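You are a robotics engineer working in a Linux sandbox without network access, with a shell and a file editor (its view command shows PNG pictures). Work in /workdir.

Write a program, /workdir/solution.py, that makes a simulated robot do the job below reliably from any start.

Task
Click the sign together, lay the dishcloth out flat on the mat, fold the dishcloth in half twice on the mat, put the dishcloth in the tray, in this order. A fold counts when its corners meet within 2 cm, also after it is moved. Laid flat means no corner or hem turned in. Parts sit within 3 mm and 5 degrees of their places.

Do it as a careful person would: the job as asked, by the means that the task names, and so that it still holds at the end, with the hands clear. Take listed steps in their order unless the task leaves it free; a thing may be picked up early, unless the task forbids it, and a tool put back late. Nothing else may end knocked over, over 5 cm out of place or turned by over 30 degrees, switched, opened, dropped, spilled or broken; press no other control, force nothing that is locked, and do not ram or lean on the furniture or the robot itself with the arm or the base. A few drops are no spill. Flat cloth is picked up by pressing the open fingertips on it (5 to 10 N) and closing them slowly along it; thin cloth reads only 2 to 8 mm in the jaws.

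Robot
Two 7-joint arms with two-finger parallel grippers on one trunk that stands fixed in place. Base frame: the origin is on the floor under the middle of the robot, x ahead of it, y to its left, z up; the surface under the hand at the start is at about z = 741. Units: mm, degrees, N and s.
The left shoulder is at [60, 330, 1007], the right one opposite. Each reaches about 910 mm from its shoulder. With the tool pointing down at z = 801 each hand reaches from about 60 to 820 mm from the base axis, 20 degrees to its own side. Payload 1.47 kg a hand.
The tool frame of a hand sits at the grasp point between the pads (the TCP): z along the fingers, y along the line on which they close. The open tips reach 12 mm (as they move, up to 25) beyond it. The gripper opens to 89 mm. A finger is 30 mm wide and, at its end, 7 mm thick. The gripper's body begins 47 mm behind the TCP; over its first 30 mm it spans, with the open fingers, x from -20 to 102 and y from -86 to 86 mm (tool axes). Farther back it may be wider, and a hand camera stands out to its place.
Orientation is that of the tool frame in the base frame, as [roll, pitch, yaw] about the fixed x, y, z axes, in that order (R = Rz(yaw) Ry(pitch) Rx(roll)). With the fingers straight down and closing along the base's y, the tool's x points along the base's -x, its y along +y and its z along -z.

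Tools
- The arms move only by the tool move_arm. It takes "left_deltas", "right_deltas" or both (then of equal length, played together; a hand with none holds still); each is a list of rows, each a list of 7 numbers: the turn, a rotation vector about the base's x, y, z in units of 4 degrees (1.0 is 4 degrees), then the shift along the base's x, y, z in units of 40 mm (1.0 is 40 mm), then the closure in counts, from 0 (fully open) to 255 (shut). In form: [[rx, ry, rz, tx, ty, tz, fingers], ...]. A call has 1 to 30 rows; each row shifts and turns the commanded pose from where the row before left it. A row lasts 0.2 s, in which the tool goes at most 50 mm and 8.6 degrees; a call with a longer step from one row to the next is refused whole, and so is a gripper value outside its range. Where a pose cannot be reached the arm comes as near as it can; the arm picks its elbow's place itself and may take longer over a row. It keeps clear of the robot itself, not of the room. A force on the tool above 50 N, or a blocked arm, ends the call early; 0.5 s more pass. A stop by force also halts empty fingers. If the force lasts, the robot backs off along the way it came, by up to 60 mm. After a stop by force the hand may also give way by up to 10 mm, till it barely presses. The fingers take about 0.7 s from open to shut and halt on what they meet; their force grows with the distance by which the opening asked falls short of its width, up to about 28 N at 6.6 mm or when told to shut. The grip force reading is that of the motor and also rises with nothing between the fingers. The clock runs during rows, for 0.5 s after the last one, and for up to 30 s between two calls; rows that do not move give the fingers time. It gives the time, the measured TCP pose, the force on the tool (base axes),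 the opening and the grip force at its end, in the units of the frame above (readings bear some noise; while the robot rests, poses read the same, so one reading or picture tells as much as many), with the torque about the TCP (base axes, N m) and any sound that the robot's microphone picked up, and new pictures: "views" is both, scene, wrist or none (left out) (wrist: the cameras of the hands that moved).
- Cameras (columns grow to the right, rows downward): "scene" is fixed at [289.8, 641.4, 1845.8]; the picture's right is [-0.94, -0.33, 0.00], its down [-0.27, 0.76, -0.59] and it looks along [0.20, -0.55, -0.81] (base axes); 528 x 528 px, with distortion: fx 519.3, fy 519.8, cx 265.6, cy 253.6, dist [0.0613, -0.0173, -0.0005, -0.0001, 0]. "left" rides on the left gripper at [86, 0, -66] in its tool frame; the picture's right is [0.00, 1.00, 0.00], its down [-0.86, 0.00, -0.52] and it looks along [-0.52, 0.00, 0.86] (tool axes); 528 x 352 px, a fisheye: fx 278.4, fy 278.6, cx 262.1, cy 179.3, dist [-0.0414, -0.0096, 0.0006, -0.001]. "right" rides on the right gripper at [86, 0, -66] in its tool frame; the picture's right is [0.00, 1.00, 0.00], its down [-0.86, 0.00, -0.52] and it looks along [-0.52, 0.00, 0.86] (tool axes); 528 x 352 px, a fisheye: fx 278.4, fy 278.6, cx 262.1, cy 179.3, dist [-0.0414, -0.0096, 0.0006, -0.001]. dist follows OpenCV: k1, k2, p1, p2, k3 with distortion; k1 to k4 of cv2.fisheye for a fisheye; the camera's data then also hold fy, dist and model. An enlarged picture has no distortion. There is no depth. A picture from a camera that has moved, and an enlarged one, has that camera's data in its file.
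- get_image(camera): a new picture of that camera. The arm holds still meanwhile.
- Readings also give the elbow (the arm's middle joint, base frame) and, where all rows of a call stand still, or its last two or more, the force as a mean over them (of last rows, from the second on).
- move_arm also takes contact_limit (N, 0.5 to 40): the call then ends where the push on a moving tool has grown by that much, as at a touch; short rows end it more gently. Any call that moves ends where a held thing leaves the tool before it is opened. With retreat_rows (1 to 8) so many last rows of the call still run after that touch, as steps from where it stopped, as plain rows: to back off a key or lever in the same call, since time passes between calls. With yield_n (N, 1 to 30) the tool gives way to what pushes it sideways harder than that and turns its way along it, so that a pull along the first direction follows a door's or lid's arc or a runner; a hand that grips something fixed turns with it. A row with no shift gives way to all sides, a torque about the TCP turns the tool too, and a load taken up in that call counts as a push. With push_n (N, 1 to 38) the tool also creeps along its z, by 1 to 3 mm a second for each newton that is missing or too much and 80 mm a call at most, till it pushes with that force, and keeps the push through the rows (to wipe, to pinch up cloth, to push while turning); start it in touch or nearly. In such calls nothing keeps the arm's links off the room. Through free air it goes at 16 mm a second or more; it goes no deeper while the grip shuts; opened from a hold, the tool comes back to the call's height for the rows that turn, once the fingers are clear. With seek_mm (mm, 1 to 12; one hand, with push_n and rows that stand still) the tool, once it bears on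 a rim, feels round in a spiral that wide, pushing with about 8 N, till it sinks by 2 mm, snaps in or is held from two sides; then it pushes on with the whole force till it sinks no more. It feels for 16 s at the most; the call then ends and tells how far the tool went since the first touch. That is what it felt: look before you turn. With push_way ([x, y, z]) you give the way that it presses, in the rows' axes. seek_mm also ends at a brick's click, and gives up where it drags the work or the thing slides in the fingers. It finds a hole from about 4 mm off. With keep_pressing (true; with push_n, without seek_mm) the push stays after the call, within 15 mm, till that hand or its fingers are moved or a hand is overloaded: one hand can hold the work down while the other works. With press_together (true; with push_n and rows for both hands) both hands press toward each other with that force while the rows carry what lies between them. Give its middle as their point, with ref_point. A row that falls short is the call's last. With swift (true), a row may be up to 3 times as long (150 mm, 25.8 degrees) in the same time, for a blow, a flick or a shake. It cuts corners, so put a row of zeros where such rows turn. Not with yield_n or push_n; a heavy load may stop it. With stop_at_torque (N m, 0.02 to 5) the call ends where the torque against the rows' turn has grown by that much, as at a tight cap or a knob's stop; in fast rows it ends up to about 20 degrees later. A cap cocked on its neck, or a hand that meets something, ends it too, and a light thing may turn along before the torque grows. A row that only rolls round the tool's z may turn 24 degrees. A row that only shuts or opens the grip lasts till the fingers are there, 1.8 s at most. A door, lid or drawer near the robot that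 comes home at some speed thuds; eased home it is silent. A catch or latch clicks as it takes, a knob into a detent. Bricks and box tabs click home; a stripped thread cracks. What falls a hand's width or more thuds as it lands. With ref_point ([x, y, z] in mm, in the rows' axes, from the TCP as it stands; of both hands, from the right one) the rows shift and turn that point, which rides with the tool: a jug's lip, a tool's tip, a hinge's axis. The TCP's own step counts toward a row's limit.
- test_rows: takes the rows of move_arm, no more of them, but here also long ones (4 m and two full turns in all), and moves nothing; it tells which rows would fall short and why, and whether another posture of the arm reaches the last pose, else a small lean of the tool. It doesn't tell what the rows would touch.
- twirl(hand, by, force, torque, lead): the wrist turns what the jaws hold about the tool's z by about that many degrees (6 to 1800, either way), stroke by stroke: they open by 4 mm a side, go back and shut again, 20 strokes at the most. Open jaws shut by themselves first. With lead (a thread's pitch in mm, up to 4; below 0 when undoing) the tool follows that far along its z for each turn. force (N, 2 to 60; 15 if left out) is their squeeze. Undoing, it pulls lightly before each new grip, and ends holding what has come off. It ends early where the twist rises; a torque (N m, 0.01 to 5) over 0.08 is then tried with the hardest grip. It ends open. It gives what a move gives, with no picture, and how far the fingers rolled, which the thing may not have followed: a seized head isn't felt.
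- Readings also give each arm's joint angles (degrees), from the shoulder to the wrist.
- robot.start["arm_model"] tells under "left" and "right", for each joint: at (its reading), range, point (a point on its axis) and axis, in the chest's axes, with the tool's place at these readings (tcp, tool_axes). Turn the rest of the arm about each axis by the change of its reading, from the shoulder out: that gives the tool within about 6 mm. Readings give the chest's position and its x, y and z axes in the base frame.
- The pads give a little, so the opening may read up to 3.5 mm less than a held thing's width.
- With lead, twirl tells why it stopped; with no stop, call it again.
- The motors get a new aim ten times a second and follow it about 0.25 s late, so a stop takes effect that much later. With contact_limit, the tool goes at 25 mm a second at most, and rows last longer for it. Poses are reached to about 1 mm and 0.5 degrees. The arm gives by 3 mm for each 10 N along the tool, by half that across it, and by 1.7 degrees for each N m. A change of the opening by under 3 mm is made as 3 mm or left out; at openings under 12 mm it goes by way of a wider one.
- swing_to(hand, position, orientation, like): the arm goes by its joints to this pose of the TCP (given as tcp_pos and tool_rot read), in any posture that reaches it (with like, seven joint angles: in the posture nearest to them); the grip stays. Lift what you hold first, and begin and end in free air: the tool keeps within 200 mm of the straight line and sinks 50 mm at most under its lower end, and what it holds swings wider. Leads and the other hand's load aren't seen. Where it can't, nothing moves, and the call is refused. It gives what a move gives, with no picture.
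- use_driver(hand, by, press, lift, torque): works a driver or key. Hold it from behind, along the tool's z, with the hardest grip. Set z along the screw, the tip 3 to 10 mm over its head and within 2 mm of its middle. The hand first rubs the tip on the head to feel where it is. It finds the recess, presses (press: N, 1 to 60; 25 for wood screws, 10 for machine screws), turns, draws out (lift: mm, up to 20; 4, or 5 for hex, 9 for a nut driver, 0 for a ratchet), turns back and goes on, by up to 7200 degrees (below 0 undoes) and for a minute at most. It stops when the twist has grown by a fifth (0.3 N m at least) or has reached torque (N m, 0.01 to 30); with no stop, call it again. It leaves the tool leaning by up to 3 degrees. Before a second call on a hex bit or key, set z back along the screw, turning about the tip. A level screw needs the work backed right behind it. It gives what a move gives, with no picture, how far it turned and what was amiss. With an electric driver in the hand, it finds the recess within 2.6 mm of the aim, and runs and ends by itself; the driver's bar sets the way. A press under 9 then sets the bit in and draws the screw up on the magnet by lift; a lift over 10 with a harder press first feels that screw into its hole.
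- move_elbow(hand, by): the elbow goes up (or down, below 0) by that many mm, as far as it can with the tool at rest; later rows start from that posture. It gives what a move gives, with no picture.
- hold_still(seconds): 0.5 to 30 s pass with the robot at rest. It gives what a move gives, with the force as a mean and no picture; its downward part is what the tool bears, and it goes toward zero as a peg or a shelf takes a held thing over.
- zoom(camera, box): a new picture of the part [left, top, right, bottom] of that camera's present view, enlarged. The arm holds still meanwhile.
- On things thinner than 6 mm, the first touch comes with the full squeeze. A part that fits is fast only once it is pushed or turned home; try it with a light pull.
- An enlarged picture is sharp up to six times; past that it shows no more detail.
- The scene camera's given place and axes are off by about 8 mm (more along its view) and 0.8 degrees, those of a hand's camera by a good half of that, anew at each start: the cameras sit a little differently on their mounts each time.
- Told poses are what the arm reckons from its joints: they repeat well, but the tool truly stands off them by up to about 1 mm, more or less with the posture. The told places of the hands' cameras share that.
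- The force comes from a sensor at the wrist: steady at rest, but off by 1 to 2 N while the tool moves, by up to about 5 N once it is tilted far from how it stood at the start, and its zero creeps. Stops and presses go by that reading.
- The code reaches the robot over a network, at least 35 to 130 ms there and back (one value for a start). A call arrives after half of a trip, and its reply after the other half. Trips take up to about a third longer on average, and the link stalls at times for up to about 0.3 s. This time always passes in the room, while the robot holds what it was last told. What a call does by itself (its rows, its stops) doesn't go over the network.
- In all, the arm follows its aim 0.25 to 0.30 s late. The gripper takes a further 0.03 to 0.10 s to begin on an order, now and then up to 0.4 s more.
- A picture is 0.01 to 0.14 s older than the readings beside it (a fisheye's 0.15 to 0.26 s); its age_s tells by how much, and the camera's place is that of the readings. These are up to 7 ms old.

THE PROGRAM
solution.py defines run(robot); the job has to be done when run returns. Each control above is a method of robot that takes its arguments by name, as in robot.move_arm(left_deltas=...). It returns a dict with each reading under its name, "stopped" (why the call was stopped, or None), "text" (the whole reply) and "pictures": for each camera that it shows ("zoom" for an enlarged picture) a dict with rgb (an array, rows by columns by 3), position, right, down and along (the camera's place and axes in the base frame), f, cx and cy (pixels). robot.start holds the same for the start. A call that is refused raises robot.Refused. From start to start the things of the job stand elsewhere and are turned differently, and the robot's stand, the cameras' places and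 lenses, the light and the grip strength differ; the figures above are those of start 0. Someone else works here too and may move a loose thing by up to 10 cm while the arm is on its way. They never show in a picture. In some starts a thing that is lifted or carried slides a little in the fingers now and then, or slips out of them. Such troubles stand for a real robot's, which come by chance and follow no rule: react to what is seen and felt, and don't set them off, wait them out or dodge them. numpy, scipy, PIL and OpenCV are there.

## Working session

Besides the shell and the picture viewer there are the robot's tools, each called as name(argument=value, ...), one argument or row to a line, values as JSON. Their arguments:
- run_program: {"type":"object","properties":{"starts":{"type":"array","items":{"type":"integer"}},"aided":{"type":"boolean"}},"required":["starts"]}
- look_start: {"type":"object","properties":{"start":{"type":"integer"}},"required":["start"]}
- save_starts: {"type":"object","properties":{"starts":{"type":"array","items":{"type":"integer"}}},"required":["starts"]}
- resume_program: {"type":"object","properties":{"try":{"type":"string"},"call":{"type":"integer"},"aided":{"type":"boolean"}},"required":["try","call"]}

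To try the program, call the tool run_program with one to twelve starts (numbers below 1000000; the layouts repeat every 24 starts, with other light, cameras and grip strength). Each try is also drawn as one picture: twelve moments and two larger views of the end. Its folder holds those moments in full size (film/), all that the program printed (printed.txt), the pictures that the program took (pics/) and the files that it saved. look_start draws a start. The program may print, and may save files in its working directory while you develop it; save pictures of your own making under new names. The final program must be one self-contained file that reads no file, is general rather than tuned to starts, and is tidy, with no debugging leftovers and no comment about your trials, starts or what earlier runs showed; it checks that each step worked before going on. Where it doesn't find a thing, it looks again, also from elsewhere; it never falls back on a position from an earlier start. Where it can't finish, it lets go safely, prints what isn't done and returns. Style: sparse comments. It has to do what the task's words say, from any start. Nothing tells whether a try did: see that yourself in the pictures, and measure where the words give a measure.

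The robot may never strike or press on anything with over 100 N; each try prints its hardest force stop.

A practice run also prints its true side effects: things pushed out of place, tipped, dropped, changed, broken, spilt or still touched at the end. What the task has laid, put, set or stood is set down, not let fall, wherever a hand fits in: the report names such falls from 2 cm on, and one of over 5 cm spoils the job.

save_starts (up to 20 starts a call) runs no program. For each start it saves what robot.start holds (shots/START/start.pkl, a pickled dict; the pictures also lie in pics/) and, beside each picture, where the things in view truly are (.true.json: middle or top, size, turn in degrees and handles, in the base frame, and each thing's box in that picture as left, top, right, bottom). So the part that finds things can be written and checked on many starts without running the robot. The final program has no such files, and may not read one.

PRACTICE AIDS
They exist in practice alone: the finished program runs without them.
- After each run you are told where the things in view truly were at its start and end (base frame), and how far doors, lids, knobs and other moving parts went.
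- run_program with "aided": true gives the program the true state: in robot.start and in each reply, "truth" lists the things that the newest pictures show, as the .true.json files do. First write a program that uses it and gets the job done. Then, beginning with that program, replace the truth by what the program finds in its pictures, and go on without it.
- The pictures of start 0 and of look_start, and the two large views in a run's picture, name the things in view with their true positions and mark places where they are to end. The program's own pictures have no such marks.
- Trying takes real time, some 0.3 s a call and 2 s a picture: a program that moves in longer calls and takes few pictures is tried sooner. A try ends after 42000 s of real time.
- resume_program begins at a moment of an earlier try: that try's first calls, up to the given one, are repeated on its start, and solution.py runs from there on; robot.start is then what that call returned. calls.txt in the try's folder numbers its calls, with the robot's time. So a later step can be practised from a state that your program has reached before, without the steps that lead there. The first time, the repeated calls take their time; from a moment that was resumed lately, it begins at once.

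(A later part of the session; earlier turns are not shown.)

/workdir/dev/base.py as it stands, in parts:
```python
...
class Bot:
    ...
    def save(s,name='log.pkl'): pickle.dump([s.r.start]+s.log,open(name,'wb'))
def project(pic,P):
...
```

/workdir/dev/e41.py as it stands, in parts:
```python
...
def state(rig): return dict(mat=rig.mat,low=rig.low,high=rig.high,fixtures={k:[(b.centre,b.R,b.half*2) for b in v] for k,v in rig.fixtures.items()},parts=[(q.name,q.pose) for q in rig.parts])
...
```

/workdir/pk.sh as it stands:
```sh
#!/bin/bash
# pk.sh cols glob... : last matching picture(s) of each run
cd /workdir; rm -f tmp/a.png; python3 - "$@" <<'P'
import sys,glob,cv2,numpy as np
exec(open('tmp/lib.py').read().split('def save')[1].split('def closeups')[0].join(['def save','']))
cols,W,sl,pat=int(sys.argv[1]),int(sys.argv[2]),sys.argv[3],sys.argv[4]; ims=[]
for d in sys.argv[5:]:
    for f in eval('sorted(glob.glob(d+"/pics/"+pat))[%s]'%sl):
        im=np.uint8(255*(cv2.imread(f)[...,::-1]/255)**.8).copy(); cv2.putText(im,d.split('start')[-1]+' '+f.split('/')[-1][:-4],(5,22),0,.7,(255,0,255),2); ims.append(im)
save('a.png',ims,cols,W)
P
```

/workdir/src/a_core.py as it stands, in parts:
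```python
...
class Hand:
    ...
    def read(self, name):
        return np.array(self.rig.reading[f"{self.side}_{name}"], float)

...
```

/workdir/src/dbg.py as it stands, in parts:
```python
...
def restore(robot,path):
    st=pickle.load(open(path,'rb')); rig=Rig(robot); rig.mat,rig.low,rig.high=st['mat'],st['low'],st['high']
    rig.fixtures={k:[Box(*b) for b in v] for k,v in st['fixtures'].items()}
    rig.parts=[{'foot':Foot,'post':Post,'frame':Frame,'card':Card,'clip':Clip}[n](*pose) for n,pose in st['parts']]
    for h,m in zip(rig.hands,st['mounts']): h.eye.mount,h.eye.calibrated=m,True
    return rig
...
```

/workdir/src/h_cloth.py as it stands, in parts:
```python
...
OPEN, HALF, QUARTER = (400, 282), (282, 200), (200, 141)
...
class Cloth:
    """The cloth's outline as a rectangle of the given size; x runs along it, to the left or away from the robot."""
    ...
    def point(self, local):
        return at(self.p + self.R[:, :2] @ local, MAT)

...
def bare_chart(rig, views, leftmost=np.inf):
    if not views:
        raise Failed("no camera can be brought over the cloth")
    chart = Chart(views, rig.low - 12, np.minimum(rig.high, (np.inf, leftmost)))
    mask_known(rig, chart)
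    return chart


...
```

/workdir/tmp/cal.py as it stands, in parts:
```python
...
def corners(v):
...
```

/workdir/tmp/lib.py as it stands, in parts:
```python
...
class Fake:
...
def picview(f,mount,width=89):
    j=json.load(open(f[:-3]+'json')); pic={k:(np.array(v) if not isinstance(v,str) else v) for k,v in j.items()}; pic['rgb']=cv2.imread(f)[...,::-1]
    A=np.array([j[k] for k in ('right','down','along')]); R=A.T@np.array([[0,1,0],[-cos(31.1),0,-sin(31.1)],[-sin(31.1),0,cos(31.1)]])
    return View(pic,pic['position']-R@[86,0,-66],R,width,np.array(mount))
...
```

run_program(
  starts=[72,73,74,75,76,77,78,79,80,82],
  aided=true,
)

```text
start 72: the program ran to its end; ended at 209 s after 101 calls; force stops 0; side effects: none; picture: runs/124_start72/film.png
truly, at the start (base frame, mm): card frame middle [678.0, -317.0, 769.0], turned -164.0 degrees; offer card middle [693.0, 149.0, 778.0], turned -87.0 degrees; header clip middle [689.0, 272.0, 755.0], turned 82.0 degrees; sign post middle [685.0, -209.0, 749.0], turned 176.0 degrees; sign post middle [670.0, -111.0, 749.0], turned 98.0 degrees; dishcloth middle [458.0, 253.0, 739.0], its own corners [[316.0, 462.0, 741.0], [273.0, 199.0, 674.0], [592.0, 52.0, 742.0], [691.0, 315.0, 741.0]], 100% lying open; mat top [490.0, -100.0, 741.0], turned -90.0 degrees; show tray top [545.0, -543.0, 744.0], turned -80.0 degrees
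truly, at the end (base frame, mm): card frame middle [678.0, -317.0, 769.0], turned -164.0 degrees; offer card middle [693.0, 149.0, 778.0], turned -87.0 degrees; header clip middle [689.0, 272.0, 755.0], turned 82.0 degrees; sign post middle [685.0, -209.0, 749.0], turned 176.0 degrees; sign post middle [670.0, -111.0, 749.0], turned 98.0 degrees; dishcloth middle [448.0, -111.0, 748.0], its own corners [[343.0, -47.0, 754.0], [360.0, -47.0, 742.0], [373.0, -39.0, 743.0], [346.0, -58.0, 748.0]], 28% lying open; mat top [490.0, -100.0, 741.0], turned -90.0 degrees; show tray top [545.0, -543.0, 744.0], turned -80.0 degrees
CFG inf=8,pics=2
#43 level [[-24,11],[-3,-2]]
#44 aimed far,near [2.7, 0.4]
#47 up [3,-1] [5,6] [2.4, 2.4]
#64 strip m0.96 a1.01 yaw 91 top-bottom [8,7] [10,9]
#76 level [[-14,17],[-14,4],[4,1],[1,3]]
#77 aimed hem,crease [4.4, 0.4] in -5 185 [1.4, 1.2] None
#82 up [[-13,-14],[-29,-25],[-34,-13]] S43 [3.1, 4.8]
#85 down t40 [[-13,-10],[-24,-21],[-28,-9]] S32
#100 quarter m0.92 a0.96 yaw -2 [[-13,-8],[-26,-20],[-30,-9]] SPREAD 33

start 73: the program ran to its end; ended at 209 s after 102 calls; force stops 0; side effects: none; picture: runs/124_start73/film.png
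truly, at the start (base frame, mm): card frame middle [697.0, -111.0, 769.0], turned 155.0 degrees; offer card middle [720.0, 269.0, 778.0], turned -76.0 degrees; header clip middle [720.0, 394.0, 755.0], turned -136.0 degrees; sign post middle [685.0, 221.0, 750.0], turned -93.0 degrees; sign post middle [765.0, 160.0, 749.0], turned -97.0 degrees; dishcloth middle [477.0, 346.0, 741.0], its own corners [[274.0, 496.0, 736.0], [271.0, 214.0, 738.0], [672.0, 204.0, 741.0], [676.0, 479.0, 741.0]], 100% lying open; mat top [490.0, 0.0, 741.0], turned -90.0 degrees; show tray top [533.0, -393.0, 744.0], turned -91.0 degrees; card block middle [718.0, 269.0, 750.0], turned -76.0 degrees; tray middle [533.0, -393.0, 771.0], turned -91.0 degrees; sign foot middle [715.0, 100.0, 752.0], turned -90.0 degrees
truly, at the end (base frame, mm): card frame middle [697.0, -111.0, 769.0], turned 155.0 degrees; offer card middle [720.0, 269.0, 778.0], turned -76.0 degrees; header clip middle [720.0, 394.0, 755.0], turned -136.0 degrees; sign post middle [668.0, 262.0, 749.0], turned -93.0 degrees; sign post middle [765.0, 160.0, 749.0], turned -97.0 degrees; dishcloth middle [491.0, -6.0, 751.0], its own corners [[368.0, 83.0, 742.0], [383.0, 81.0, 742.0], [540.0, -67.0, 742.0], [542.0, 112.0, 742.0]], 36% lying open; mat top [490.0, 0.0, 741.0], turned -90.0 degrees; show tray top [533.0, -393.0, 744.0], turned -91.0 degrees
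CFG inf=8,inn=6,o1=44,pics=2
#45 level [[-4,-16],[-4,-4],[1,-4],[3,-1]]
#46 aimed far,near [3.9, 1.1]
#49 up [3,0] [8,6] [2.5, 2.8]
#66 strip m0.98 a1.02 yaw 90 top-bottom [5,4] [9,12]
#78 level [[-4,26],[-12,-3],[-1,-3]]
#79 aimed hem,crease [5.0, 3.5] in -2 186 [1.7, 1.4] None
#84 up [95,-18] [117,-23] [2.5, 2.5]
#87 down t40 [193,95] [157,-80]
#101 quarter m0.96 a1.36 yaw 37 [[-36,213],[109,142],[-47,223]] SPREAD 228

start 74: the program ran to its end; ended at 215 s after 101 calls; force stops 0; side effects: none; picture: runs/124_start74/film.png
truly, at the start (base frame, mm): card frame middle [746.0, -218.0, 768.0], turned 42.0 degrees; offer card middle [724.0, 163.0, 778.0], turned -62.0 degrees; header clip middle [749.0, 254.0, 755.0], turned -138.0 degrees; sign post middle [667.0, -189.0, 749.0], turned -68.0 degrees; dishcloth middle [449.0, 237.0, 739.0], its own corners [[273.0, 397.0, 711.0], [276.0, 119.0, 690.0], [634.0, 90.0, 742.0], [655.0, 361.0, 741.0]], 95% lying open; mat top [490.0, -100.0, 741.0], turned -90.0 degrees; show tray top [610.0, -449.0, 744.0], turned -94.0 degrees; card block middle [723.0, 162.0, 750.0], turned -62.0 degrees; sign foot middle [715.0, 0.0, 752.0], turned -90.0 degrees
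truly, at the end (base frame, mm): card frame middle [746.0, -218.0, 768.0], turned 42.0 degrees; offer card middle [724.0, 163.0, 778.0], turned -62.0 degrees; header clip middle [749.0, 254.0, 755.0], turned -138.0 degrees; sign post middle [616.0, 197.0, 749.0], turned 124.0 degrees; sign post middle [667.0, -189.0, 749.0], turned -68.0 degrees; dishcloth middle [455.0, -112.0, 748.0], its own corners [[351.0, -49.0, 742.0], [372.0, -43.0, 742.0], [377.0, -25.0, 742.0], [360.0, -52.0, 743.0]], 28% lying open; mat top [490.0, -100.0, 741.0], turned -90.0 degrees; show tray top [610.0, -453.0, 744.0], turned -93.0 degrees
CFG inf=12,i1=-2
#45 level [[-16,-1],[-5,2],[2,-1]]
#46 aimed far,near [5.4, 1.1]
#49 up [3,2] [4,6] [2.3, 2.3]
#66 strip m0.96 a1.00 yaw 91 top-bottom [9,7] [11,7]
#78 level [[-14,-12],[0,4],[2,4],[-1,-1]]
#79 aimed hem,crease [7.1, 4.0] in -4 182 [0.8, 1.8] None
#82 up [[-8,-19],[-15,-31],[-25,-28]] S55 [3.2, 2.1]
#85 down t40 [[-4,-18],[-16,-27],[-25,-26]] S36
#100 quarter m0.91 a1.02 yaw -10 [[-2,-19],[-12,-30],[-21,-28]] SPREAD 35

start 75: the program ran to its end; ended at 216 s after 103 calls; force stops 0; side effects: none; picture: runs/124_start75/film.png
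truly, at the start (base frame, mm): card frame middle [620.0, -316.0, 769.0], turned -156.0 degrees; offer card middle [679.0, 106.0, 778.0], turned -88.0 degrees; header clip middle [637.0, 122.0, 755.0], turned -90.0 degrees; sign post middle [657.0, -143.0, 749.0], turned 165.0 degrees; sign post middle [663.0, -226.0, 749.0], turned -94.0 degrees; dishcloth middle [408.0, 213.0, 740.0], its own corners [[218.0, 345.0, 702.0], [217.0, 64.0, 725.0], [614.0, 87.0, 741.0], [593.0, 368.0, 741.0]], 100% lying open; mat top [440.0, -150.0, 741.0], turned -90.0 degrees; show tray top [544.0, -545.0, 744.0], turned -101.0 degrees; card block middle [677.0, 106.0, 750.0], turned -88.0 degrees; sign foot middle [665.0, -50.0, 752.0], turned -90.0 degrees; leaflet middle [838.0, -18.0, 873.0], turned -98.0 degrees
truly, at the end (base frame, mm): card frame middle [620.0, -316.0, 769.0], turned -156.0 degrees; offer card middle [679.0, 106.0, 778.0], turned -88.0 degrees; header clip middle [637.0, 122.0, 755.0], turned -90.0 degrees; sign post middle [657.0, -143.0, 749.0], turned 165.0 degrees; sign post middle [663.0, -226.0, 749.0], turned -94.0 degrees; dishcloth middle [445.0, -85.0, 753.0], its own corners [[308.0, -31.0, 742.0], [330.0, -69.0, 742.0], [467.0, -122.0, 742.0], [481.0, 33.0, 742.0]], 34% lying open; mat top [440.0, -150.0, 741.0], turned -90.0 degrees; show tray top [544.0, -545.0, 744.0], turned -101.0 degrees
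CFG inf=8,inn=0,pics=2
#44 level [[-15,-5],[-7,9],[-3,4]]
#45 aimed far,near [4.1, 1.6]
#48 up [0,-1] [3,6] [2.3, 2.3]
#65 strip m0.96 a1.01 yaw 90 top-bottom [7,7] [10,6]
#78 level [[-8,12],[4,8],[2,-11],[2,-14],[0,6]]
#79 aimed hem,crease [7.0, 0.3] in -6 185 [1.5, 1.2] None
#84 up [[-89,-25],[11,1],[-100,-25]] S166 [2.3, 2.0]
#87 down t40 [[-139,47],[9,154],[-163,83]] S186
#102 quarter m0.98 a1.39 yaw 0 [[-137,53],[14,155],[-159,91]] SPREAD 184

start 76: the program ran to its end; ended at 217 s after 105 calls; force stops 0; side effects: none; picture: runs/124_start76/film.png
truly, at the start (base frame, mm): card frame middle [619.0, -209.0, 769.0], turned 18.0 degrees; offer card middle [644.0, 78.0, 778.0], turned -92.0 degrees; header clip middle [706.0, 148.0, 755.0], turned 96.0 degrees; sign post middle [659.0, -328.0, 749.0], turned 115.0 degrees; sign post middle [742.0, -320.0, 749.0], turned -153.0 degrees; dishcloth middle [402.0, 270.0, 739.0], its own corners [[249.0, 472.0, 741.0], [223.0, 204.0, 671.0], [547.0, 77.0, 742.0], [631.0, 345.0, 741.0]], 100% lying open; mat top [440.0, -150.0, 741.0], turned -90.0 degrees; show tray top [490.0, -585.0, 744.0], turned -92.0 degrees
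truly, at the end (base frame, mm): card frame middle [619.0, -209.0, 769.0], turned 18.0 degrees; offer card middle [644.0, 78.0, 778.0], turned -92.0 degrees; header clip middle [706.0, 148.0, 755.0], turned 96.0 degrees; sign post middle [659.0, -328.0, 749.0], turned 115.0 degrees; sign post middle [742.0, -320.0, 749.0], turned -153.0 degrees; dishcloth middle [435.0, -164.0, 749.0], its own corners [[361.0, -67.0, 742.0], [361.0, -98.0, 742.0], [363.0, -97.0, 742.0], [371.0, -65.0, 742.0]], 27% lying open; mat top [440.0, -150.0, 741.0], turned -90.0 degrees; show tray top [490.0, -585.0, 744.0], turned -92.0 degrees
CFG inf=8,o1=44,i1=-2
#48 level [[-1,8],[-5,12],[-7,-9],[-7,3],[4,1]]
#49 aimed far,near [2.6, 1.8]
#52 up [1,1] [4,6] [2.3, 2.3]
#69 strip m0.97 a1.01 yaw 90 top-bottom [4,7] [6,10]
#81 level [[-13,-6],[0,-5],[-5,-3],[-2,2]]
#82 aimed hem,crease [3.2, -7.4] in -6 186 [1.0, 0.6] None
#85 up [[2,-7],[0,3],[-8,-2]] S20 [3.3, 2.0]
#88 down t40 [[-1,-1],[-1,34],[-10,28]] S35
#104 quarter m0.98 a1.07 yaw -20 [[-2,-2],[-3,33],[-12,28]] SPREAD 34

start 77: the program ran to its end; ended at 205 s after 100 calls; force stops 0; side effects: none; picture: runs/124_start77/film.png
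truly, at the start (base frame, mm): card frame middle [683.0, -55.0, 768.0], turned -178.0 degrees; offer card middle [697.0, 162.0, 778.0], turned -103.0 degrees; header clip middle [634.0, 251.0, 755.0], turned 95.0 degrees; sign post middle [738.0, -223.0, 749.0], turned 125.0 degrees; sign post middle [677.0, -166.0, 749.0], turned -86.0 degrees; dishcloth middle [400.0, 307.0, 739.0], its own corners [[221.0, 406.0, 675.0], [227.0, 132.0, 738.0], [622.0, 213.0, 741.0], [561.0, 488.0, 741.0]], 100% lying open; mat top [440.0, -50.0, 741.0], turned -90.0 degrees; show tray top [524.0, -487.0, 744.0], turned -81.0 degrees; sign foot middle [665.0, 50.0, 752.0], turned -90.0 degrees; card block middle [696.0, 162.0, 750.0], turned -103.0 degrees; tray middle [524.0, -487.0, 771.0], turned -81.0 degrees
truly, at the end (base frame, mm): card frame middle [683.0, -55.0, 768.0], turned -178.0 degrees; offer card middle [697.0, 162.0, 778.0], turned -103.0 degrees; header clip middle [634.0, 251.0, 755.0], turned 95.0 degrees; sign post middle [738.0, -223.0, 749.0], turned 125.0 degrees; sign post middle [677.0, -166.0, 749.0], turned -86.0 degrees; dishcloth middle [475.0, -106.0, 751.0], its own corners [[344.0, -48.0, 742.0], [358.0, -83.0, 742.0], [536.0, -143.0, 742.0], [461.0, 15.0, 742.0]], 35% lying open; mat top [440.0, -50.0, 741.0], turned -90.0 degrees; show tray top [524.0, -487.0, 744.0], turned -81.0 degrees
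CFG inf=12,inn=6,o2=44
#45 level [[-13,6],[-1,7],[-1,2]]
#46 aimed far,near [0.4, -0.3]
#49 up [1,-1] [2,5] [2.4, 2.4]
#66 strip m0.97 a1.01 yaw 90 top-bottom [6,7] [8,7]
#77 level [[-7,-2],[-6,2],[2,0]]
#78 aimed hem,crease [4.4, -2.7] in 0 184 [3.2, 1.6] None
#81 up [[-125,-19],[-33,0],[-140,-20]] S196 [2.7, 2.4]
#84 down t40 [180,52] [115,-69]
#99 quarter m0.98 a1.37 yaw 0 [[-178,60],[-75,158],[-192,95]] SPREAD 214

start 78: the program ran to its end; ended at 210 s after 103 calls; force stops 0; side effects: none; picture: runs/124_start78/film.png
truly, at the start (base frame, mm): card frame middle [730.0, -184.0, 768.0], turned 11.0 degrees; offer card middle [705.0, 273.0, 778.0], turned -88.0 degrees; header clip middle [632.0, 271.0, 755.0], turned 58.0 degrees; sign post middle [732.0, 163.0, 749.0], turned -108.0 degrees; sign post middle [698.0, 32.0, 749.0], turned -12.0 degrees; dishcloth middle [421.0, 375.0, 740.0], its own corners [[241.0, 553.0, 741.0], [213.0, 275.0, 709.0], [593.0, 205.0, 742.0], [638.0, 483.0, 741.0]], 100% lying open; mat top [440.0, 50.0, 741.0], turned -90.0 degrees; show tray top [475.0, -394.0, 744.0], turned -90.0 degrees; tray middle [475.0, -394.0, 771.0], turned -90.0 degrees; sign foot middle [665.0, 150.0, 752.0], turned -90.0 degrees; card block middle [703.0, 273.0, 750.0], turned -88.0 degrees
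truly, at the end (base frame, mm): card frame middle [730.0, -184.0, 768.0], turned 11.0 degrees; offer card middle [705.0, 273.0, 778.0], turned -88.0 degrees; header clip middle [632.0, 271.0, 755.0], turned 58.0 degrees; sign post middle [732.0, 163.0, 749.0], turned -108.0 degrees; sign post middle [698.0, 32.0, 749.0], turned -12.0 degrees; dishcloth middle [465.0, -7.0, 754.0], its own corners [[341.0, 48.0, 742.0], [353.0, 48.0, 742.0], [465.0, -8.0, 742.0], [454.0, 110.0, 743.0]], 33% lying open; mat top [440.0, 50.0, 741.0], turned -90.0 degrees; show tray top [475.0, -394.0, 744.0], turned -90.0 degrees
CFG inf=8,o2=44,o1=44
#47 level [[-2,11],[-3,11],[-2,-5],[-5,-4],[4,-2]]
#48 aimed far,near [4.4, 0.6]
#51 up [1,-1] [2,6] [2.4, 2.8]
#68 strip m0.97 a1.02 yaw 91 top-bottom [6,5] [9,7]
#80 level [[15,8],[-2,9],[-8,-7],[8,0],[1,1]]
#81 aimed hem,crease [4.7, 2.0] in -4 188 [2.1, 2.0] None
#84 up [[-70,-22],[5,0],[-86,-25]] S125 [2.4, 2.4]
#87 down t40 [[-113,53],[-13,117],[-125,53]] S136
#102 quarter m0.99 a1.28 yaw 2 [[-109,61],[-6,118],[-121,61]] SPREAD 136

start 79: the program ran to its end; ended at 217 s after 107 calls; force stops 0; side effects: none; picture: runs/124_start79/film.png
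truly, at the start (base frame, mm): card frame middle [712.0, -244.0, 768.0], turned 175.0 degrees; offer card middle [581.0, 219.0, 778.0], turned -60.0 degrees; header clip middle [592.0, 334.0, 755.0], turned -137.0 degrees; sign post middle [651.0, -147.0, 749.0], turned -98.0 degrees; sign post middle [597.0, -94.0, 749.0], turned 95.0 degrees; dishcloth middle [361.0, 337.0, 739.0], its own corners [[212.0, 542.0, 741.0], [173.0, 276.0, 679.0], [502.0, 141.0, 742.0], [592.0, 407.0, 741.0]], 100% lying open; mat top [390.0, -50.0, 741.0], turned -90.0 degrees; show tray top [499.0, -434.0, 744.0], turned -95.0 degrees; card block middle [579.0, 218.0, 750.0], turned -60.0 degrees; sign foot middle [615.0, 50.0, 752.0], turned -90.0 degrees; leaflet middle [812.0, 90.0, 873.0], turned -90.0 degrees
truly, at the end (base frame, mm): card frame middle [712.0, -244.0, 768.0], turned 175.0 degrees; offer card middle [581.0, 219.0, 778.0], turned -60.0 degrees; header clip middle [586.0, 335.0, 755.0], turned -144.0 degrees; sign post middle [651.0, -147.0, 749.0], turned -98.0 degrees; sign post middle [597.0, -94.0, 749.0], turned 95.0 degrees; dishcloth middle [354.0, -58.0, 748.0], its own corners [[252.0, 7.0, 742.0], [267.0, 8.0, 742.0], [283.0, 8.0, 742.0], [272.0, 21.0, 744.0]], 27% lying open; mat top [390.0, -50.0, 741.0], turned -90.0 degrees; show tray top [499.0, -434.0, 744.0], turned -95.0 degrees
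CFG inf=3,pics=2
#45 level [[-8,0],[-11,-1],[-3,0]]
#46 aimed far,near [3.2, 0.1]
#49 up [-1,2] [2,7] [2.4, 2.4]
#66 strip m0.97 a1.01 yaw 90 top-bottom [5,9] [9,8]
#79 level [[20,19],[8,-3],[9,-4],[3,-6],[-7,6]]
#80 aimed hem,crease [5.2, -4.2] in -4 191 [1.3, 0.4] None
#85 up [[-10,-19],[-10,-22],[-21,-24]] S38 [2.7, 2.4]
#88 down t40 [[-16,-2],[-12,12],[-30,-4]] S30
#106 quarter m0.95 a1.05 yaw -10 [[-16,-3],[-13,11],[-30,-6]] SPREAD 31

start 80: the program ran to its end; ended at 251 s after 125 calls; force stops 0; side effects: none; picture: runs/124_start80/film.png
truly, at the start (base frame, mm): card frame middle [684.0, -127.0, 768.0], turned -114.0 degrees; offer card middle [679.0, 257.0, 778.0], turned -88.0 degrees; header clip middle [702.0, 403.0, 755.0], turned 6.0 degrees; sign post middle [610.0, 261.0, 749.0], turned -27.0 degrees; sign post middle [803.0, -183.0, 749.0], turned 130.0 degrees; dishcloth middle [409.0, 314.0, 740.0], its own corners [[273.0, 526.0, 741.0], [222.0, 265.0, 677.0], [545.0, 121.0, 742.0], [633.0, 347.0, 741.0]], 97% lying open; mat top [440.0, 0.0, 741.0], turned -90.0 degrees; show tray top [522.0, -421.0, 744.0], turned -87.0 degrees; card block middle [677.0, 256.0, 750.0], turned -88.0 degrees; sign foot middle [665.0, 100.0, 752.0], turned -90.0 degrees; tray middle [522.0, -421.0, 771.0], turned -87.0 degrees
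truly, at the end (base frame, mm): card frame middle [684.0, -127.0, 768.0], turned -114.0 degrees; offer card middle [679.0, 257.0, 778.0], turned -88.0 degrees; header clip middle [702.0, 403.0, 755.0], turned 6.0 degrees; sign post middle [610.0, 261.0, 749.0], turned -27.0 degrees; sign post middle [803.0, -183.0, 749.0], turned 130.0 degrees; dishcloth middle [441.0, -73.0, 748.0], its own corners [[343.0, -2.0, 742.0], [347.0, -28.0, 742.0], [354.0, -25.0, 742.0], [354.0, -1.0, 742.0]], 27% lying open; mat top [440.0, 0.0, 741.0], turned -90.0 degrees; show tray top [522.0, -421.0, 744.0], turned -87.0 degrees
CFG inf=16,ln=25
#69 level [[-7,-4],[-6,-5],[9,-4],[-3,9],[-3,-1]]
#70 aimed far,near [4.1, -0.2]
#73 up [1,0] [7,7] [2.4, 2.4]
#90 strip m0.98 a1.02 yaw 90 top-bottom [5,7] [9,13]
#102 level [[15,4],[0,6],[2,-1]]
#103 aimed hem,crease [6.3, 1.8] in -6 178 [2.0, 1.3] None
#106 up [[-3,-18],[6,-13],[-7,-14]] S24 [2.8, 2.4]
#109 down t40 [[-6,-2],[-1,23],[-12,21]] S26
#124 quarter m0.97 a1.05 yaw -2 [[-7,-3],[-1,24],[-12,22]] SPREAD 28

start 82: the program ran to its end; ended at 211 s after 102 calls; force stops 0; side effects: none; picture: runs/124_start82/film.png
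truly, at the start (base frame, mm): card frame middle [700.0, -240.0, 768.0], turned -79.0 degrees; offer card middle [743.0, 162.0, 778.0], turned -100.0 degrees; header clip middle [721.0, 269.0, 755.0], turned -3.0 degrees; sign post middle [676.0, -98.0, 750.0], turned -20.0 degrees; sign post middle [767.0, -70.0, 749.0], turned 109.0 degrees; dishcloth middle [461.0, 312.0, 740.0], its own corners [[267.0, 431.0, 698.0], [274.0, 153.0, 736.0], [673.0, 198.0, 741.0], [637.0, 477.0, 741.0]], 100% lying open; mat top [490.0, -50.0, 741.0], turned -90.0 degrees; show tray top [592.0, -472.0, 744.0], turned -91.0 degrees; sign foot middle [715.0, 50.0, 752.0], turned -90.0 degrees
truly, at the end (base frame, mm): card frame middle [700.0, -240.0, 768.0], turned -79.0 degrees; offer card middle [743.0, 162.0, 778.0], turned -100.0 degrees; header clip middle [721.0, 269.0, 755.0], turned -3.0 degrees; sign post middle [676.0, -98.0, 750.0], turned -20.0 degrees; sign post middle [767.0, -70.0, 749.0], turned 109.0 degrees; dishcloth middle [521.0, -48.0, 751.0], its own corners [[386.0, 5.0, 742.0], [401.0, 6.0, 742.0], [517.0, -64.0, 742.0], [529.0, 71.0, 742.0]], 36% lying open; mat top [490.0, -50.0, 741.0], turned -90.0 degrees; show tray top [592.0, -472.0, 744.0], turned -91.0 degrees
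CFG inf=8,ln=10,lf=10,i1=-2
#45 level [[-12,6],[1,8],[3,-6],[3,0]]
#46 aimed far,near [5.3, 1.2]
#49 up [2,0] [3,6] [2.4, 2.4]
#66 strip m0.97 a1.01 yaw 90 top-bottom [6,6] [10,8]
#79 level [[-6,28],[-7,-5],[5,-9],[5,-8],[7,10]]
#80 aimed hem,crease [5.3, 1.8] in -4 188 [1.2, 1.2] None
#83 up [[-103,-27],[-3,0],[-112,-28]] S153 [2.4, 2.4]
#86 down t40 [[-119,65],[7,135],[-134,64]] S157
#101 quarter m0.99 a1.38 yaw 6 [[-108,82],[26,133],[-123,82]] SPREAD 157
```

```bash
cd /workdir; ./pk.sh 4 1500 ":4" "*_zoom.png" runs/124_start72 runs/124_start75 runs/124_start79
```

```text
(no output)
```

View /workdir/tmp/a.png

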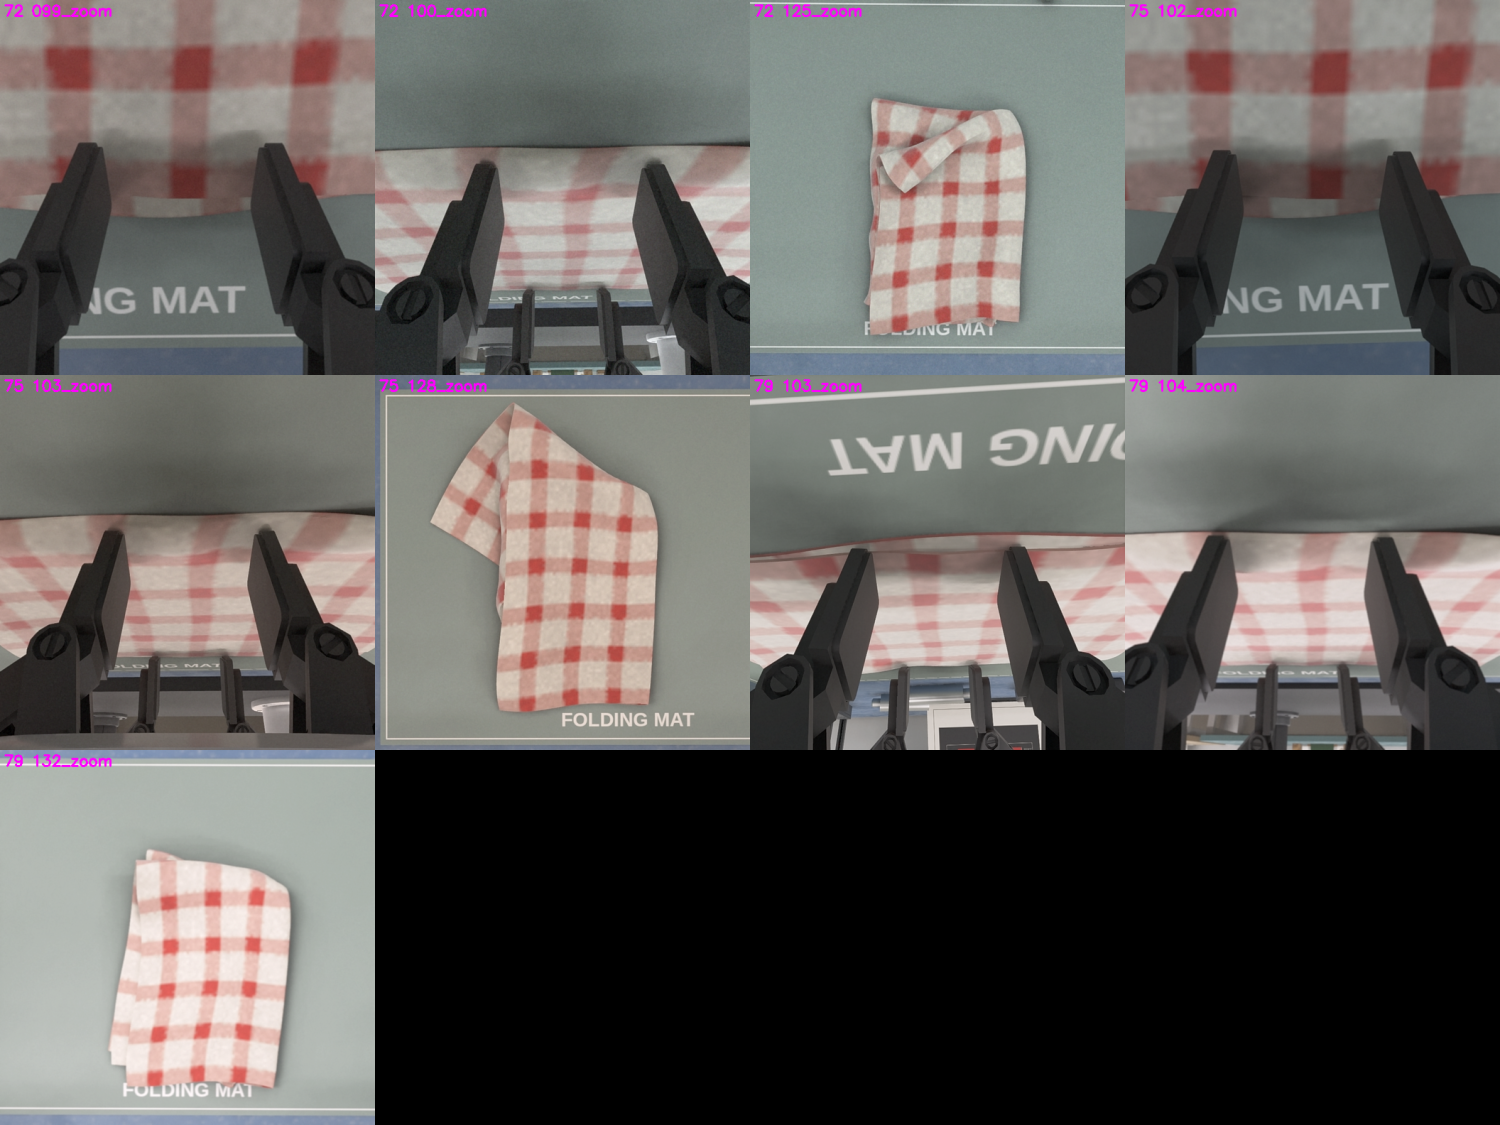

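```bash
cd /workdir; cat tmp/t.py; cat tmp/fish.py; ls runs/124_start79/pics runs/123_start80/pics | grep -E "left.png|right.png" | tr '\n' ' '
```

```text
exec(open('/workdir/tmp/fish.py').read())
import re
ims=[]
for r in ('120_start78','120_start72','120_start79','120_start75','120_start73','120_start82'):
    st=pickle.load(open('/workdir/runs/%s/state.pkl'%r,'rb')); M=st['mat'][0]
    C=np.array(eval(re.search(r'open (\[\[.*\]\])',open('/workdir/runs/%s/log.txt'%r).read()).group(1)))+M
    f=sorted(glob.glob('/workdir/runs/%s/pics/*_left.png'%r))[1]
    o=fishtop(f,C.mean(0),440,520,1.4,742); o=np.uint8(255*(o/255)**.8).copy()
    cv2.putText(o,f[-30:],(5,22),0,.6,(255,0,255),2); ims.append(o)
save('a.png',ims,3,1800)
exec(open('/workdir/tmp/lib.py').read())
def fishtop(f,c,w,h,s=2.0,z=744):
    j=json.load(open(f[:-3]+'json')); im=cv2.imread(f)[...,::-1]
    yy,xx=np.meshgrid(c[1]+w/2-np.arange(int(w*s))/s,c[0]+h/2-np.arange(int(h*s))/s)
    Q=(np.dstack([xx,yy,np.full_like(xx,z)])-j['position'])@np.array([j[k] for k in ('right','down','along')]).T
    if j.get('model')=='fisheye':
        r=np.linalg.norm(Q[...,:2],axis=-1,keepdims=True)+1e-9; a=np.arctan2(r,Q[...,2:]); q=Q[...,:2]/r*a*np.polyval([*j['dist'][::-1],1],a*a)
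    else: q=Q[...,:2]/Q[...,2:]
    u=q*[j['f'],j.get('fy',j['f'])]+[j['cx'],j['cy']]
    return cv2.remap(im,np.float32(u[...,0]),np.float32(u[...,1]),cv2.INTER_CUBIC).copy()
000_left.png 000_right.png 006_left.png 014_right.png 037_left.png 043_right.png 063_left.png 069_right.png 108_left.png 115_right.png 148_left.png 154_right.png 000_left.png 000_right.png 006_left.png 013_right.png 033_left.png 041_right.png 077_left.png 084_right.png 122_left.png 130_right.png 
```

```bash
cd /workdir; cat > tmp/t4.py <<'P'
exec(open('/workdir/tmp/fish.py').read())
import re
ims=[]
def mark(o,P,c,w,h,s,col): cv2.drawMarker(o,(int((c[1]+w/2-P[1])*s),int((c[0]+h/2-P[0])*s)),col,cv2.MARKER_CROSS,14,1)
for r,k in (('124_start79',-2),('124_start72',-2),('123_start80',-2),('123_start73',-2)):
    st=pickle.load(open('/workdir/runs/%s/state.pkl'%r,'rb')); M=st['mat'][0]; rig=restore(Fake(int(r[-2:])-72),'/workdir/runs/%s/state.pkl'%r)
    C=np.array(eval(re.search(r'strip (\[\[.*\]\])',open('/workdir/runs/%s/log.txt'%r).read()).group(1)))+M
    fs=[sorted(glob.glob('/workdir/runs/%s/pics/*_%s.png'%(r,s)))[k] for s in ('left','right')]
    views=[picview(f,m) for f,m in zip(fs,st['mounts'])]; half=Cloth(bare_chart(rig,views),HALF); c=half.p
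    for v in views:
        yy,xx=np.meshgrid(c[1]+170-np.arange(340*2)/2,c[0]+130-np.arange(260*2)/2); u=np.float32(v.project(np.dstack([xx,yy,np.full_like(xx,742)])))
        o=cv2.remap(v.rgb,u,None,cv2.INTER_CUBIC); o=np.uint8(255*(np.clip(o,0,255)/255)**.8).copy()
        for P in half.corners: mark(o,P,c,340,260,2,(0,0,255))
        for P in C: mark(o,P,c,340,260,2,(0,255,0))
        for q in half.rim: P=half.point(q); o[int((c[0]+130-P[0])*2),int((c[1]+170-P[1])*2)]=255,255,0
        for i in (0,2): mark(o,(half.corners[i]+half.corners[i+1])/2,c,340,260,2,(0,0,255))
        cv2.putText(o,r,(5,22),0,.6,(255,0,255),2); ims.append(o)
save('a.png',ims,2,1360)
P
rm -f tmp/a.png; python3 tmp/t4.py
```

```text
(no output)
```

View /workdir/tmp/a.png

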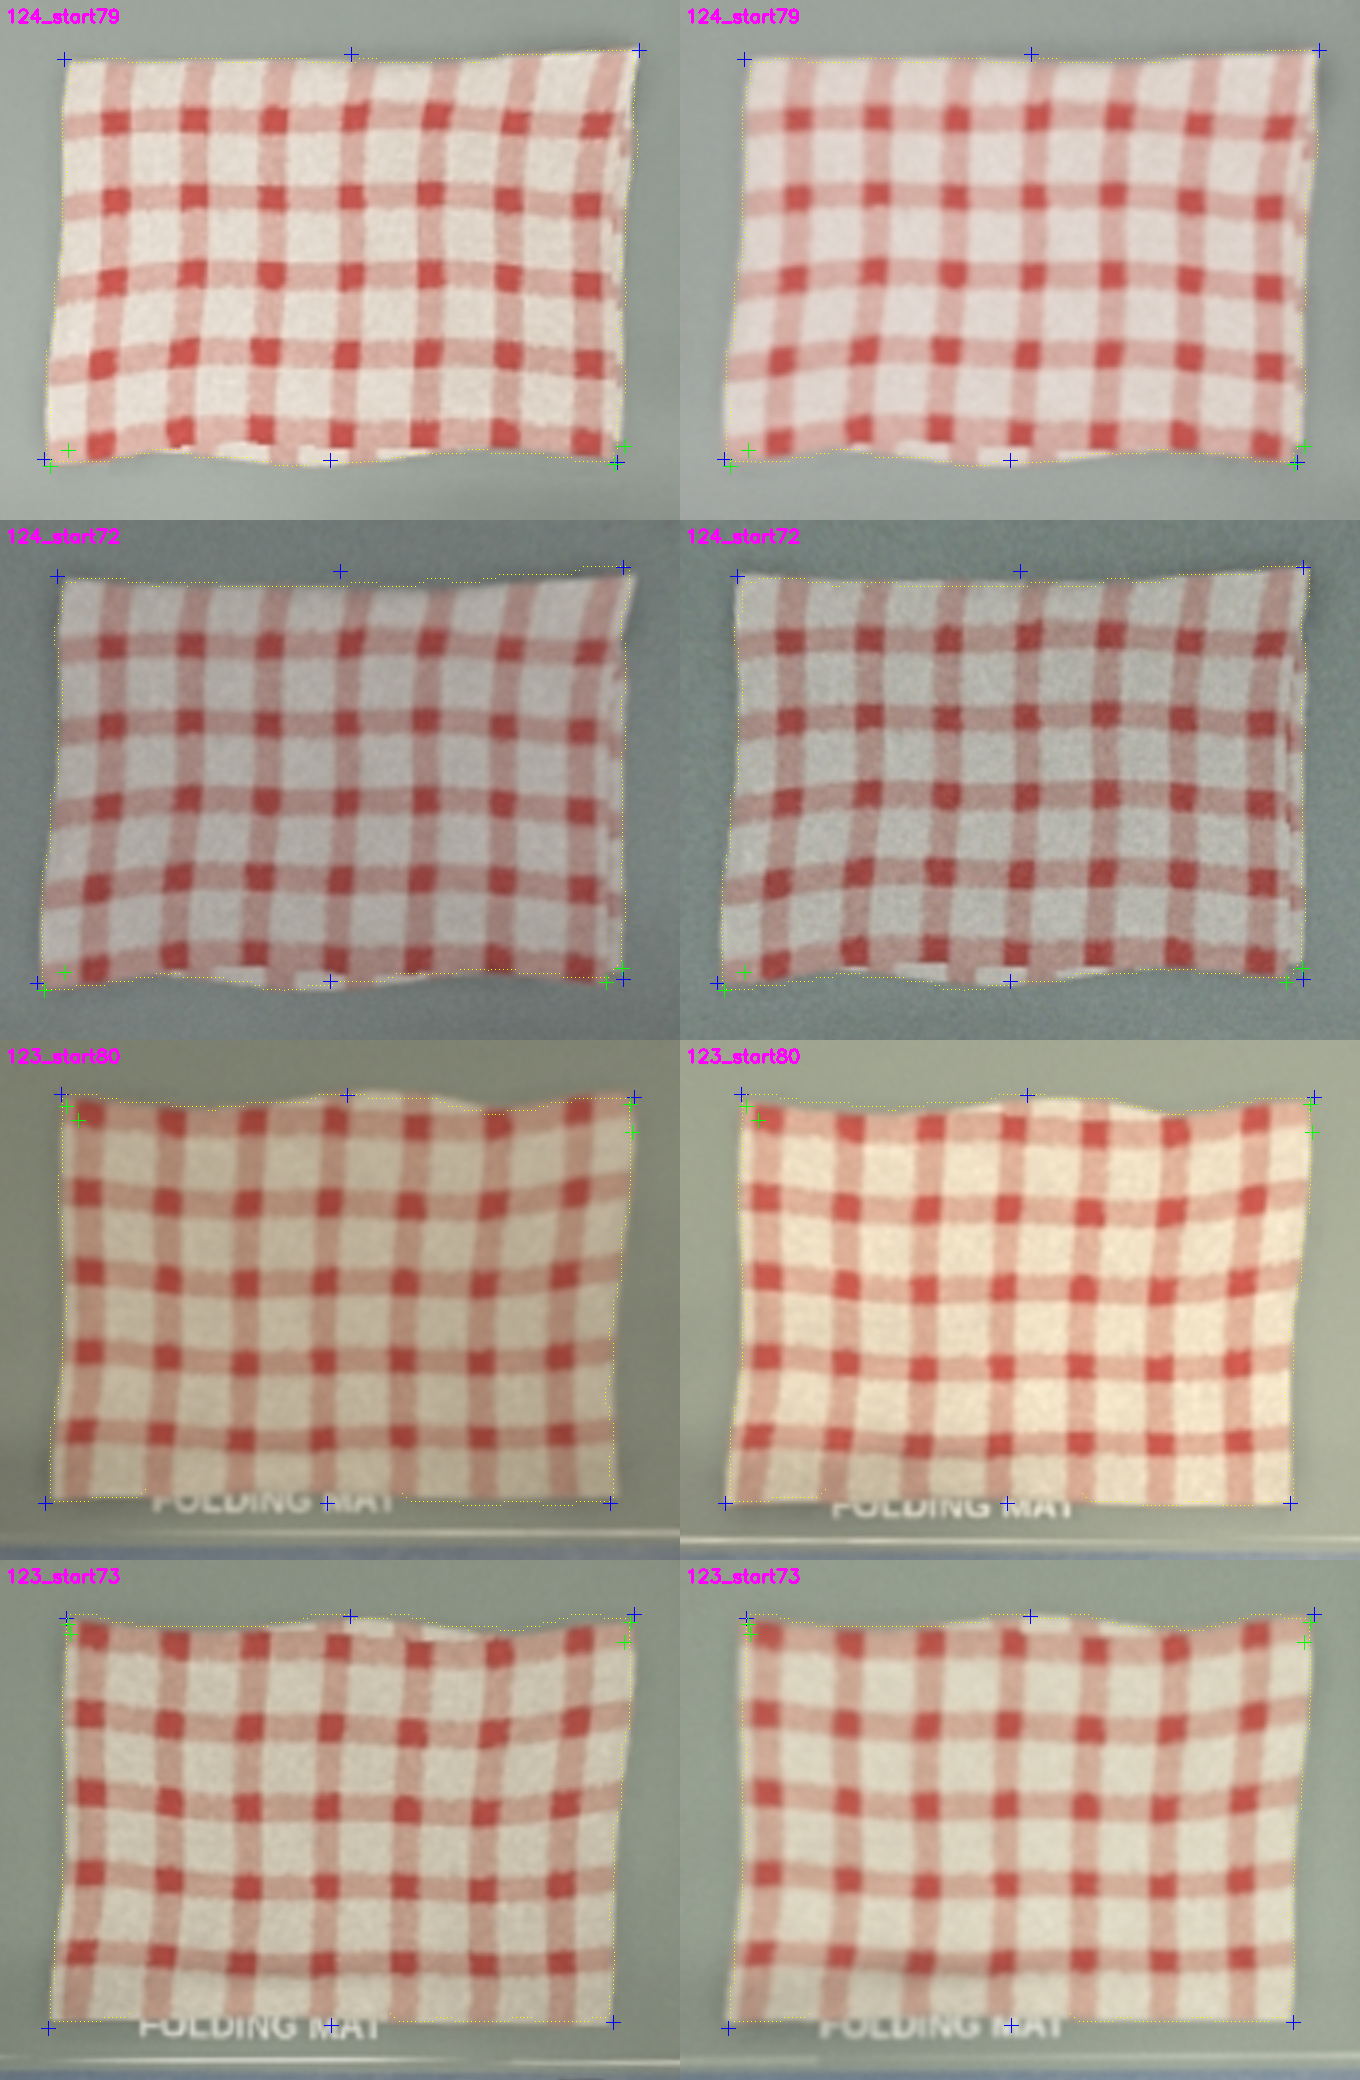

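```bash
cd /workdir; cat src/c_fit.py | sed -n 70,124p; cat > tmp/t5.py <<'P'
exec(open('/workdir/tmp/fish.py').read())
import re
for d in sorted(glob.glob('/workdir/runs/124_start*')):
    st=pickle.load(open(d+'/state.pkl','rb')); M=st['mat'][0]; rig=restore(Fake(int(d[-2:])-72),d+'/state.pkl')
    C=np.array(eval(re.findall(r'open (\[\[.*\]\])',open(d+'/log.txt').read())[-1]))+M; n=len(re.findall(r'open (\[\[.*\]\])',open(d+'/log.txt').read()))
    fs=[sorted(glob.glob(d+'/pics/*_%s.png'%s))[n] for s in ('left','right')]; print(d[-2:],end=' ')
    for f,m in zip(fs,st['mounts']):
        v=picview(f,m); c=Cloth(bare_chart(rig,[v]),OPEN); e=np.array([min((k-t for k in c.corners),key=norm) for t in C])[:,:2]
        print(e.mean(0).round(1),'mount',np.round(m,1),end=' | ')
    print()
P
python3 tmp/t5.py
```

```text
        shown &= ~box.hides(view.origin, points, 1.5)
    return points[shown], normals[shown]


def edges(likeness, pixels, normals, reach):
    """Offset and height of the steepest fall in likeness along each normal; with several kinds of likeness any counts."""
    t = np.arange(-int(reach) - 4, int(reach) + 5)
    across = normals[:, None, None, ::-1] * (1, -1) * np.array([-2, 0, 2])[:, None]
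    profile = sample(likeness, pixels[:, None, None] + normals[:, None, None] * t[:, None, None] + across).mean(2)
    fall = (profile[:, :-6] + 2 * profile[:, 1:-5] + 2 * profile[:, 2:-4]
            - 2 * profile[:, 4:-2] - 2 * profile[:, 5:-1] - profile[:, 6:]) / 5
    fall, t = fall if likeness.ndim == 2 else norm(np.maximum(fall, 0)), t[3:-3]
    best = 1 + (fall * (1 - 0.3 * (t / t[-1]) ** 2))[:, 1:-1].argmax(1)
    a, b, c = (fall[np.arange(len(best)), best + k] for k in (-1, 0, 1))
    return t[best] + np.clip((a - c) / (2 * np.minimum(a - 2 * b + c, -1e-6)), -1, 1), b


def fit(sights, p, R, freedom, reaches=(6, 4, 2, 1, 0.7), slack=0.0, contrast=0.12, spacing=1.5):
    """Moves a model till its outline lies on the edges in the pictures.

    A sight is (view, likeness, screens, pieces); freedom is how far the model may be expected to shift and turn
    along its own axes, slack how far true edges may lie off it. Returns the pose and the share of the outline that an edge confirms.
    """
    freedom, state, support = np.array(freedom, float), np.zeros(6), 0.0

    def pose(v):
        return p + R @ (v[:3] * freedom[:3]), R @ Rotation.from_rotvec(v[3:] * freedom[3:], degrees=True).as_matrix()

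    for reach in reaches:
        p1, R1 = pose(state)
        found, heights = [], []
        for view, likeness, screens, pieces in sights:
            points, normals = outline(view, placed(pieces, p1, R1), screens, spacing)
            if len(points):
                scale = view.focal[0] / norm(points - view.origin)
                offsets, height = edges(likeness, view.project(points), normals, max(2, (reach + slack) * scale.mean()))
                found.append((view, (points - p1) @ R1, view.project(points) + normals * offsets[:, None], normals / scale[:, None]))
                heights.append(height)
        if sum(map(len, heights)) < 12:
            return p1, R1, 0.0
        heights = np.concatenate(heights)
        weights = np.clip(heights / contrast - 0.5, 0, 1)

        def misses(v):
            p2, R2 = pose(v)
            return np.concatenate([((view.project(local @ R2.T + p2) - target) * normal).sum(1) for view, local, target, normal in found])

        for _ in range(4):
            miss = misses(state)
            J = np.stack([(misses(state + 1e-3 * d) - miss) / 1e-3 for d in np.eye(6)], 1)
            weight = weights / (1 + (miss / (0.3 * reach + 2 * slack)) ** 2) ** 2 / (0.6 * reach) ** 2
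            state = state - np.linalg.solve(J.T @ (J * weight[:, None]) + np.eye(6), J.T @ (weight * miss) + state)
        if reach >= 1:
            support = np.mean((np.abs(misses(state)) < reach + slack) & (heights > contrast))
    return *pose(state), support
72 [-0.9 -1. ] mount [-4.5  1.1  4.5 -0.   0.2  0.3] | [1.9 0.1] mount [-5.8 -3.1  8.  -0.2  0.4 -0.2] | 
73 [ 1.  -0.7] mount [-3.9  1.6 -3.7 -0.3 -0.3 -0.2] | [2.1 2.1] mount [-7.1  5.2  7.5  0.6 -0.1  0.2] | 
74 [0.3 1.9] mount [ 1.7  1.6 -0.6 -0.1  0.2 -0.5] | [-1.5  1.9] mount [-0.1  5.2  1.8  0.4 -0.  -1.2] | 
75 [-1.3  0.5] mount [ 0.1 -0.2  3.8  0.3 -0.2 -0.2] | [0.6 1.6] mount [ 0.3 -0.8 -3.3  0.2  0.3  0.2] | 
76 [-0.4  0.5] mount [-5.2  4.4 -0.6  0.2  0.1  0.1] | [ 0.9 -1.4] mount [ 4.5  0.8 -3.9  0.2  0.4  0.8] | 
77 [ 0.9 -2. ] mount [-1.5  0.4  0.4  0.4 -0.3  0.2] | [ 2.6 -0.9] mount [-6.8 -2.4  7.1 -0.4  0.6  0.3] | 
78 [ 0.2 -0.1] mount [ 1.3  0.   9.1  0.1 -0.3 -0.3] | [0.9 1.3] mount [ 5.   0.5  1.9  0.4  0.2 -0.1] | 
79 [ 1.1 -0.2] mount [ 1.8  0.2  4.  -0.1  0.3 -0.2] | [1.2 0.9] mount [-3.5  3.1  5.7  0.2 -0.1  0.1] | 
80 [ 5.3 -0.8] mount [-2.6 -5.3  0.7 -0.1  0.4  0.1] | [0.7 1.3] mount [-0.9 -3.1 -1.1  0.1 -0.1  0. ] | 
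82 [0.5 0.4] mount [-1.7 -0.3  3.2  0.  -0.3  0.1] | [-0.7  2.4] mount [-0.1  1.2  0.8  0.2  0.2 -0.2] | 
```

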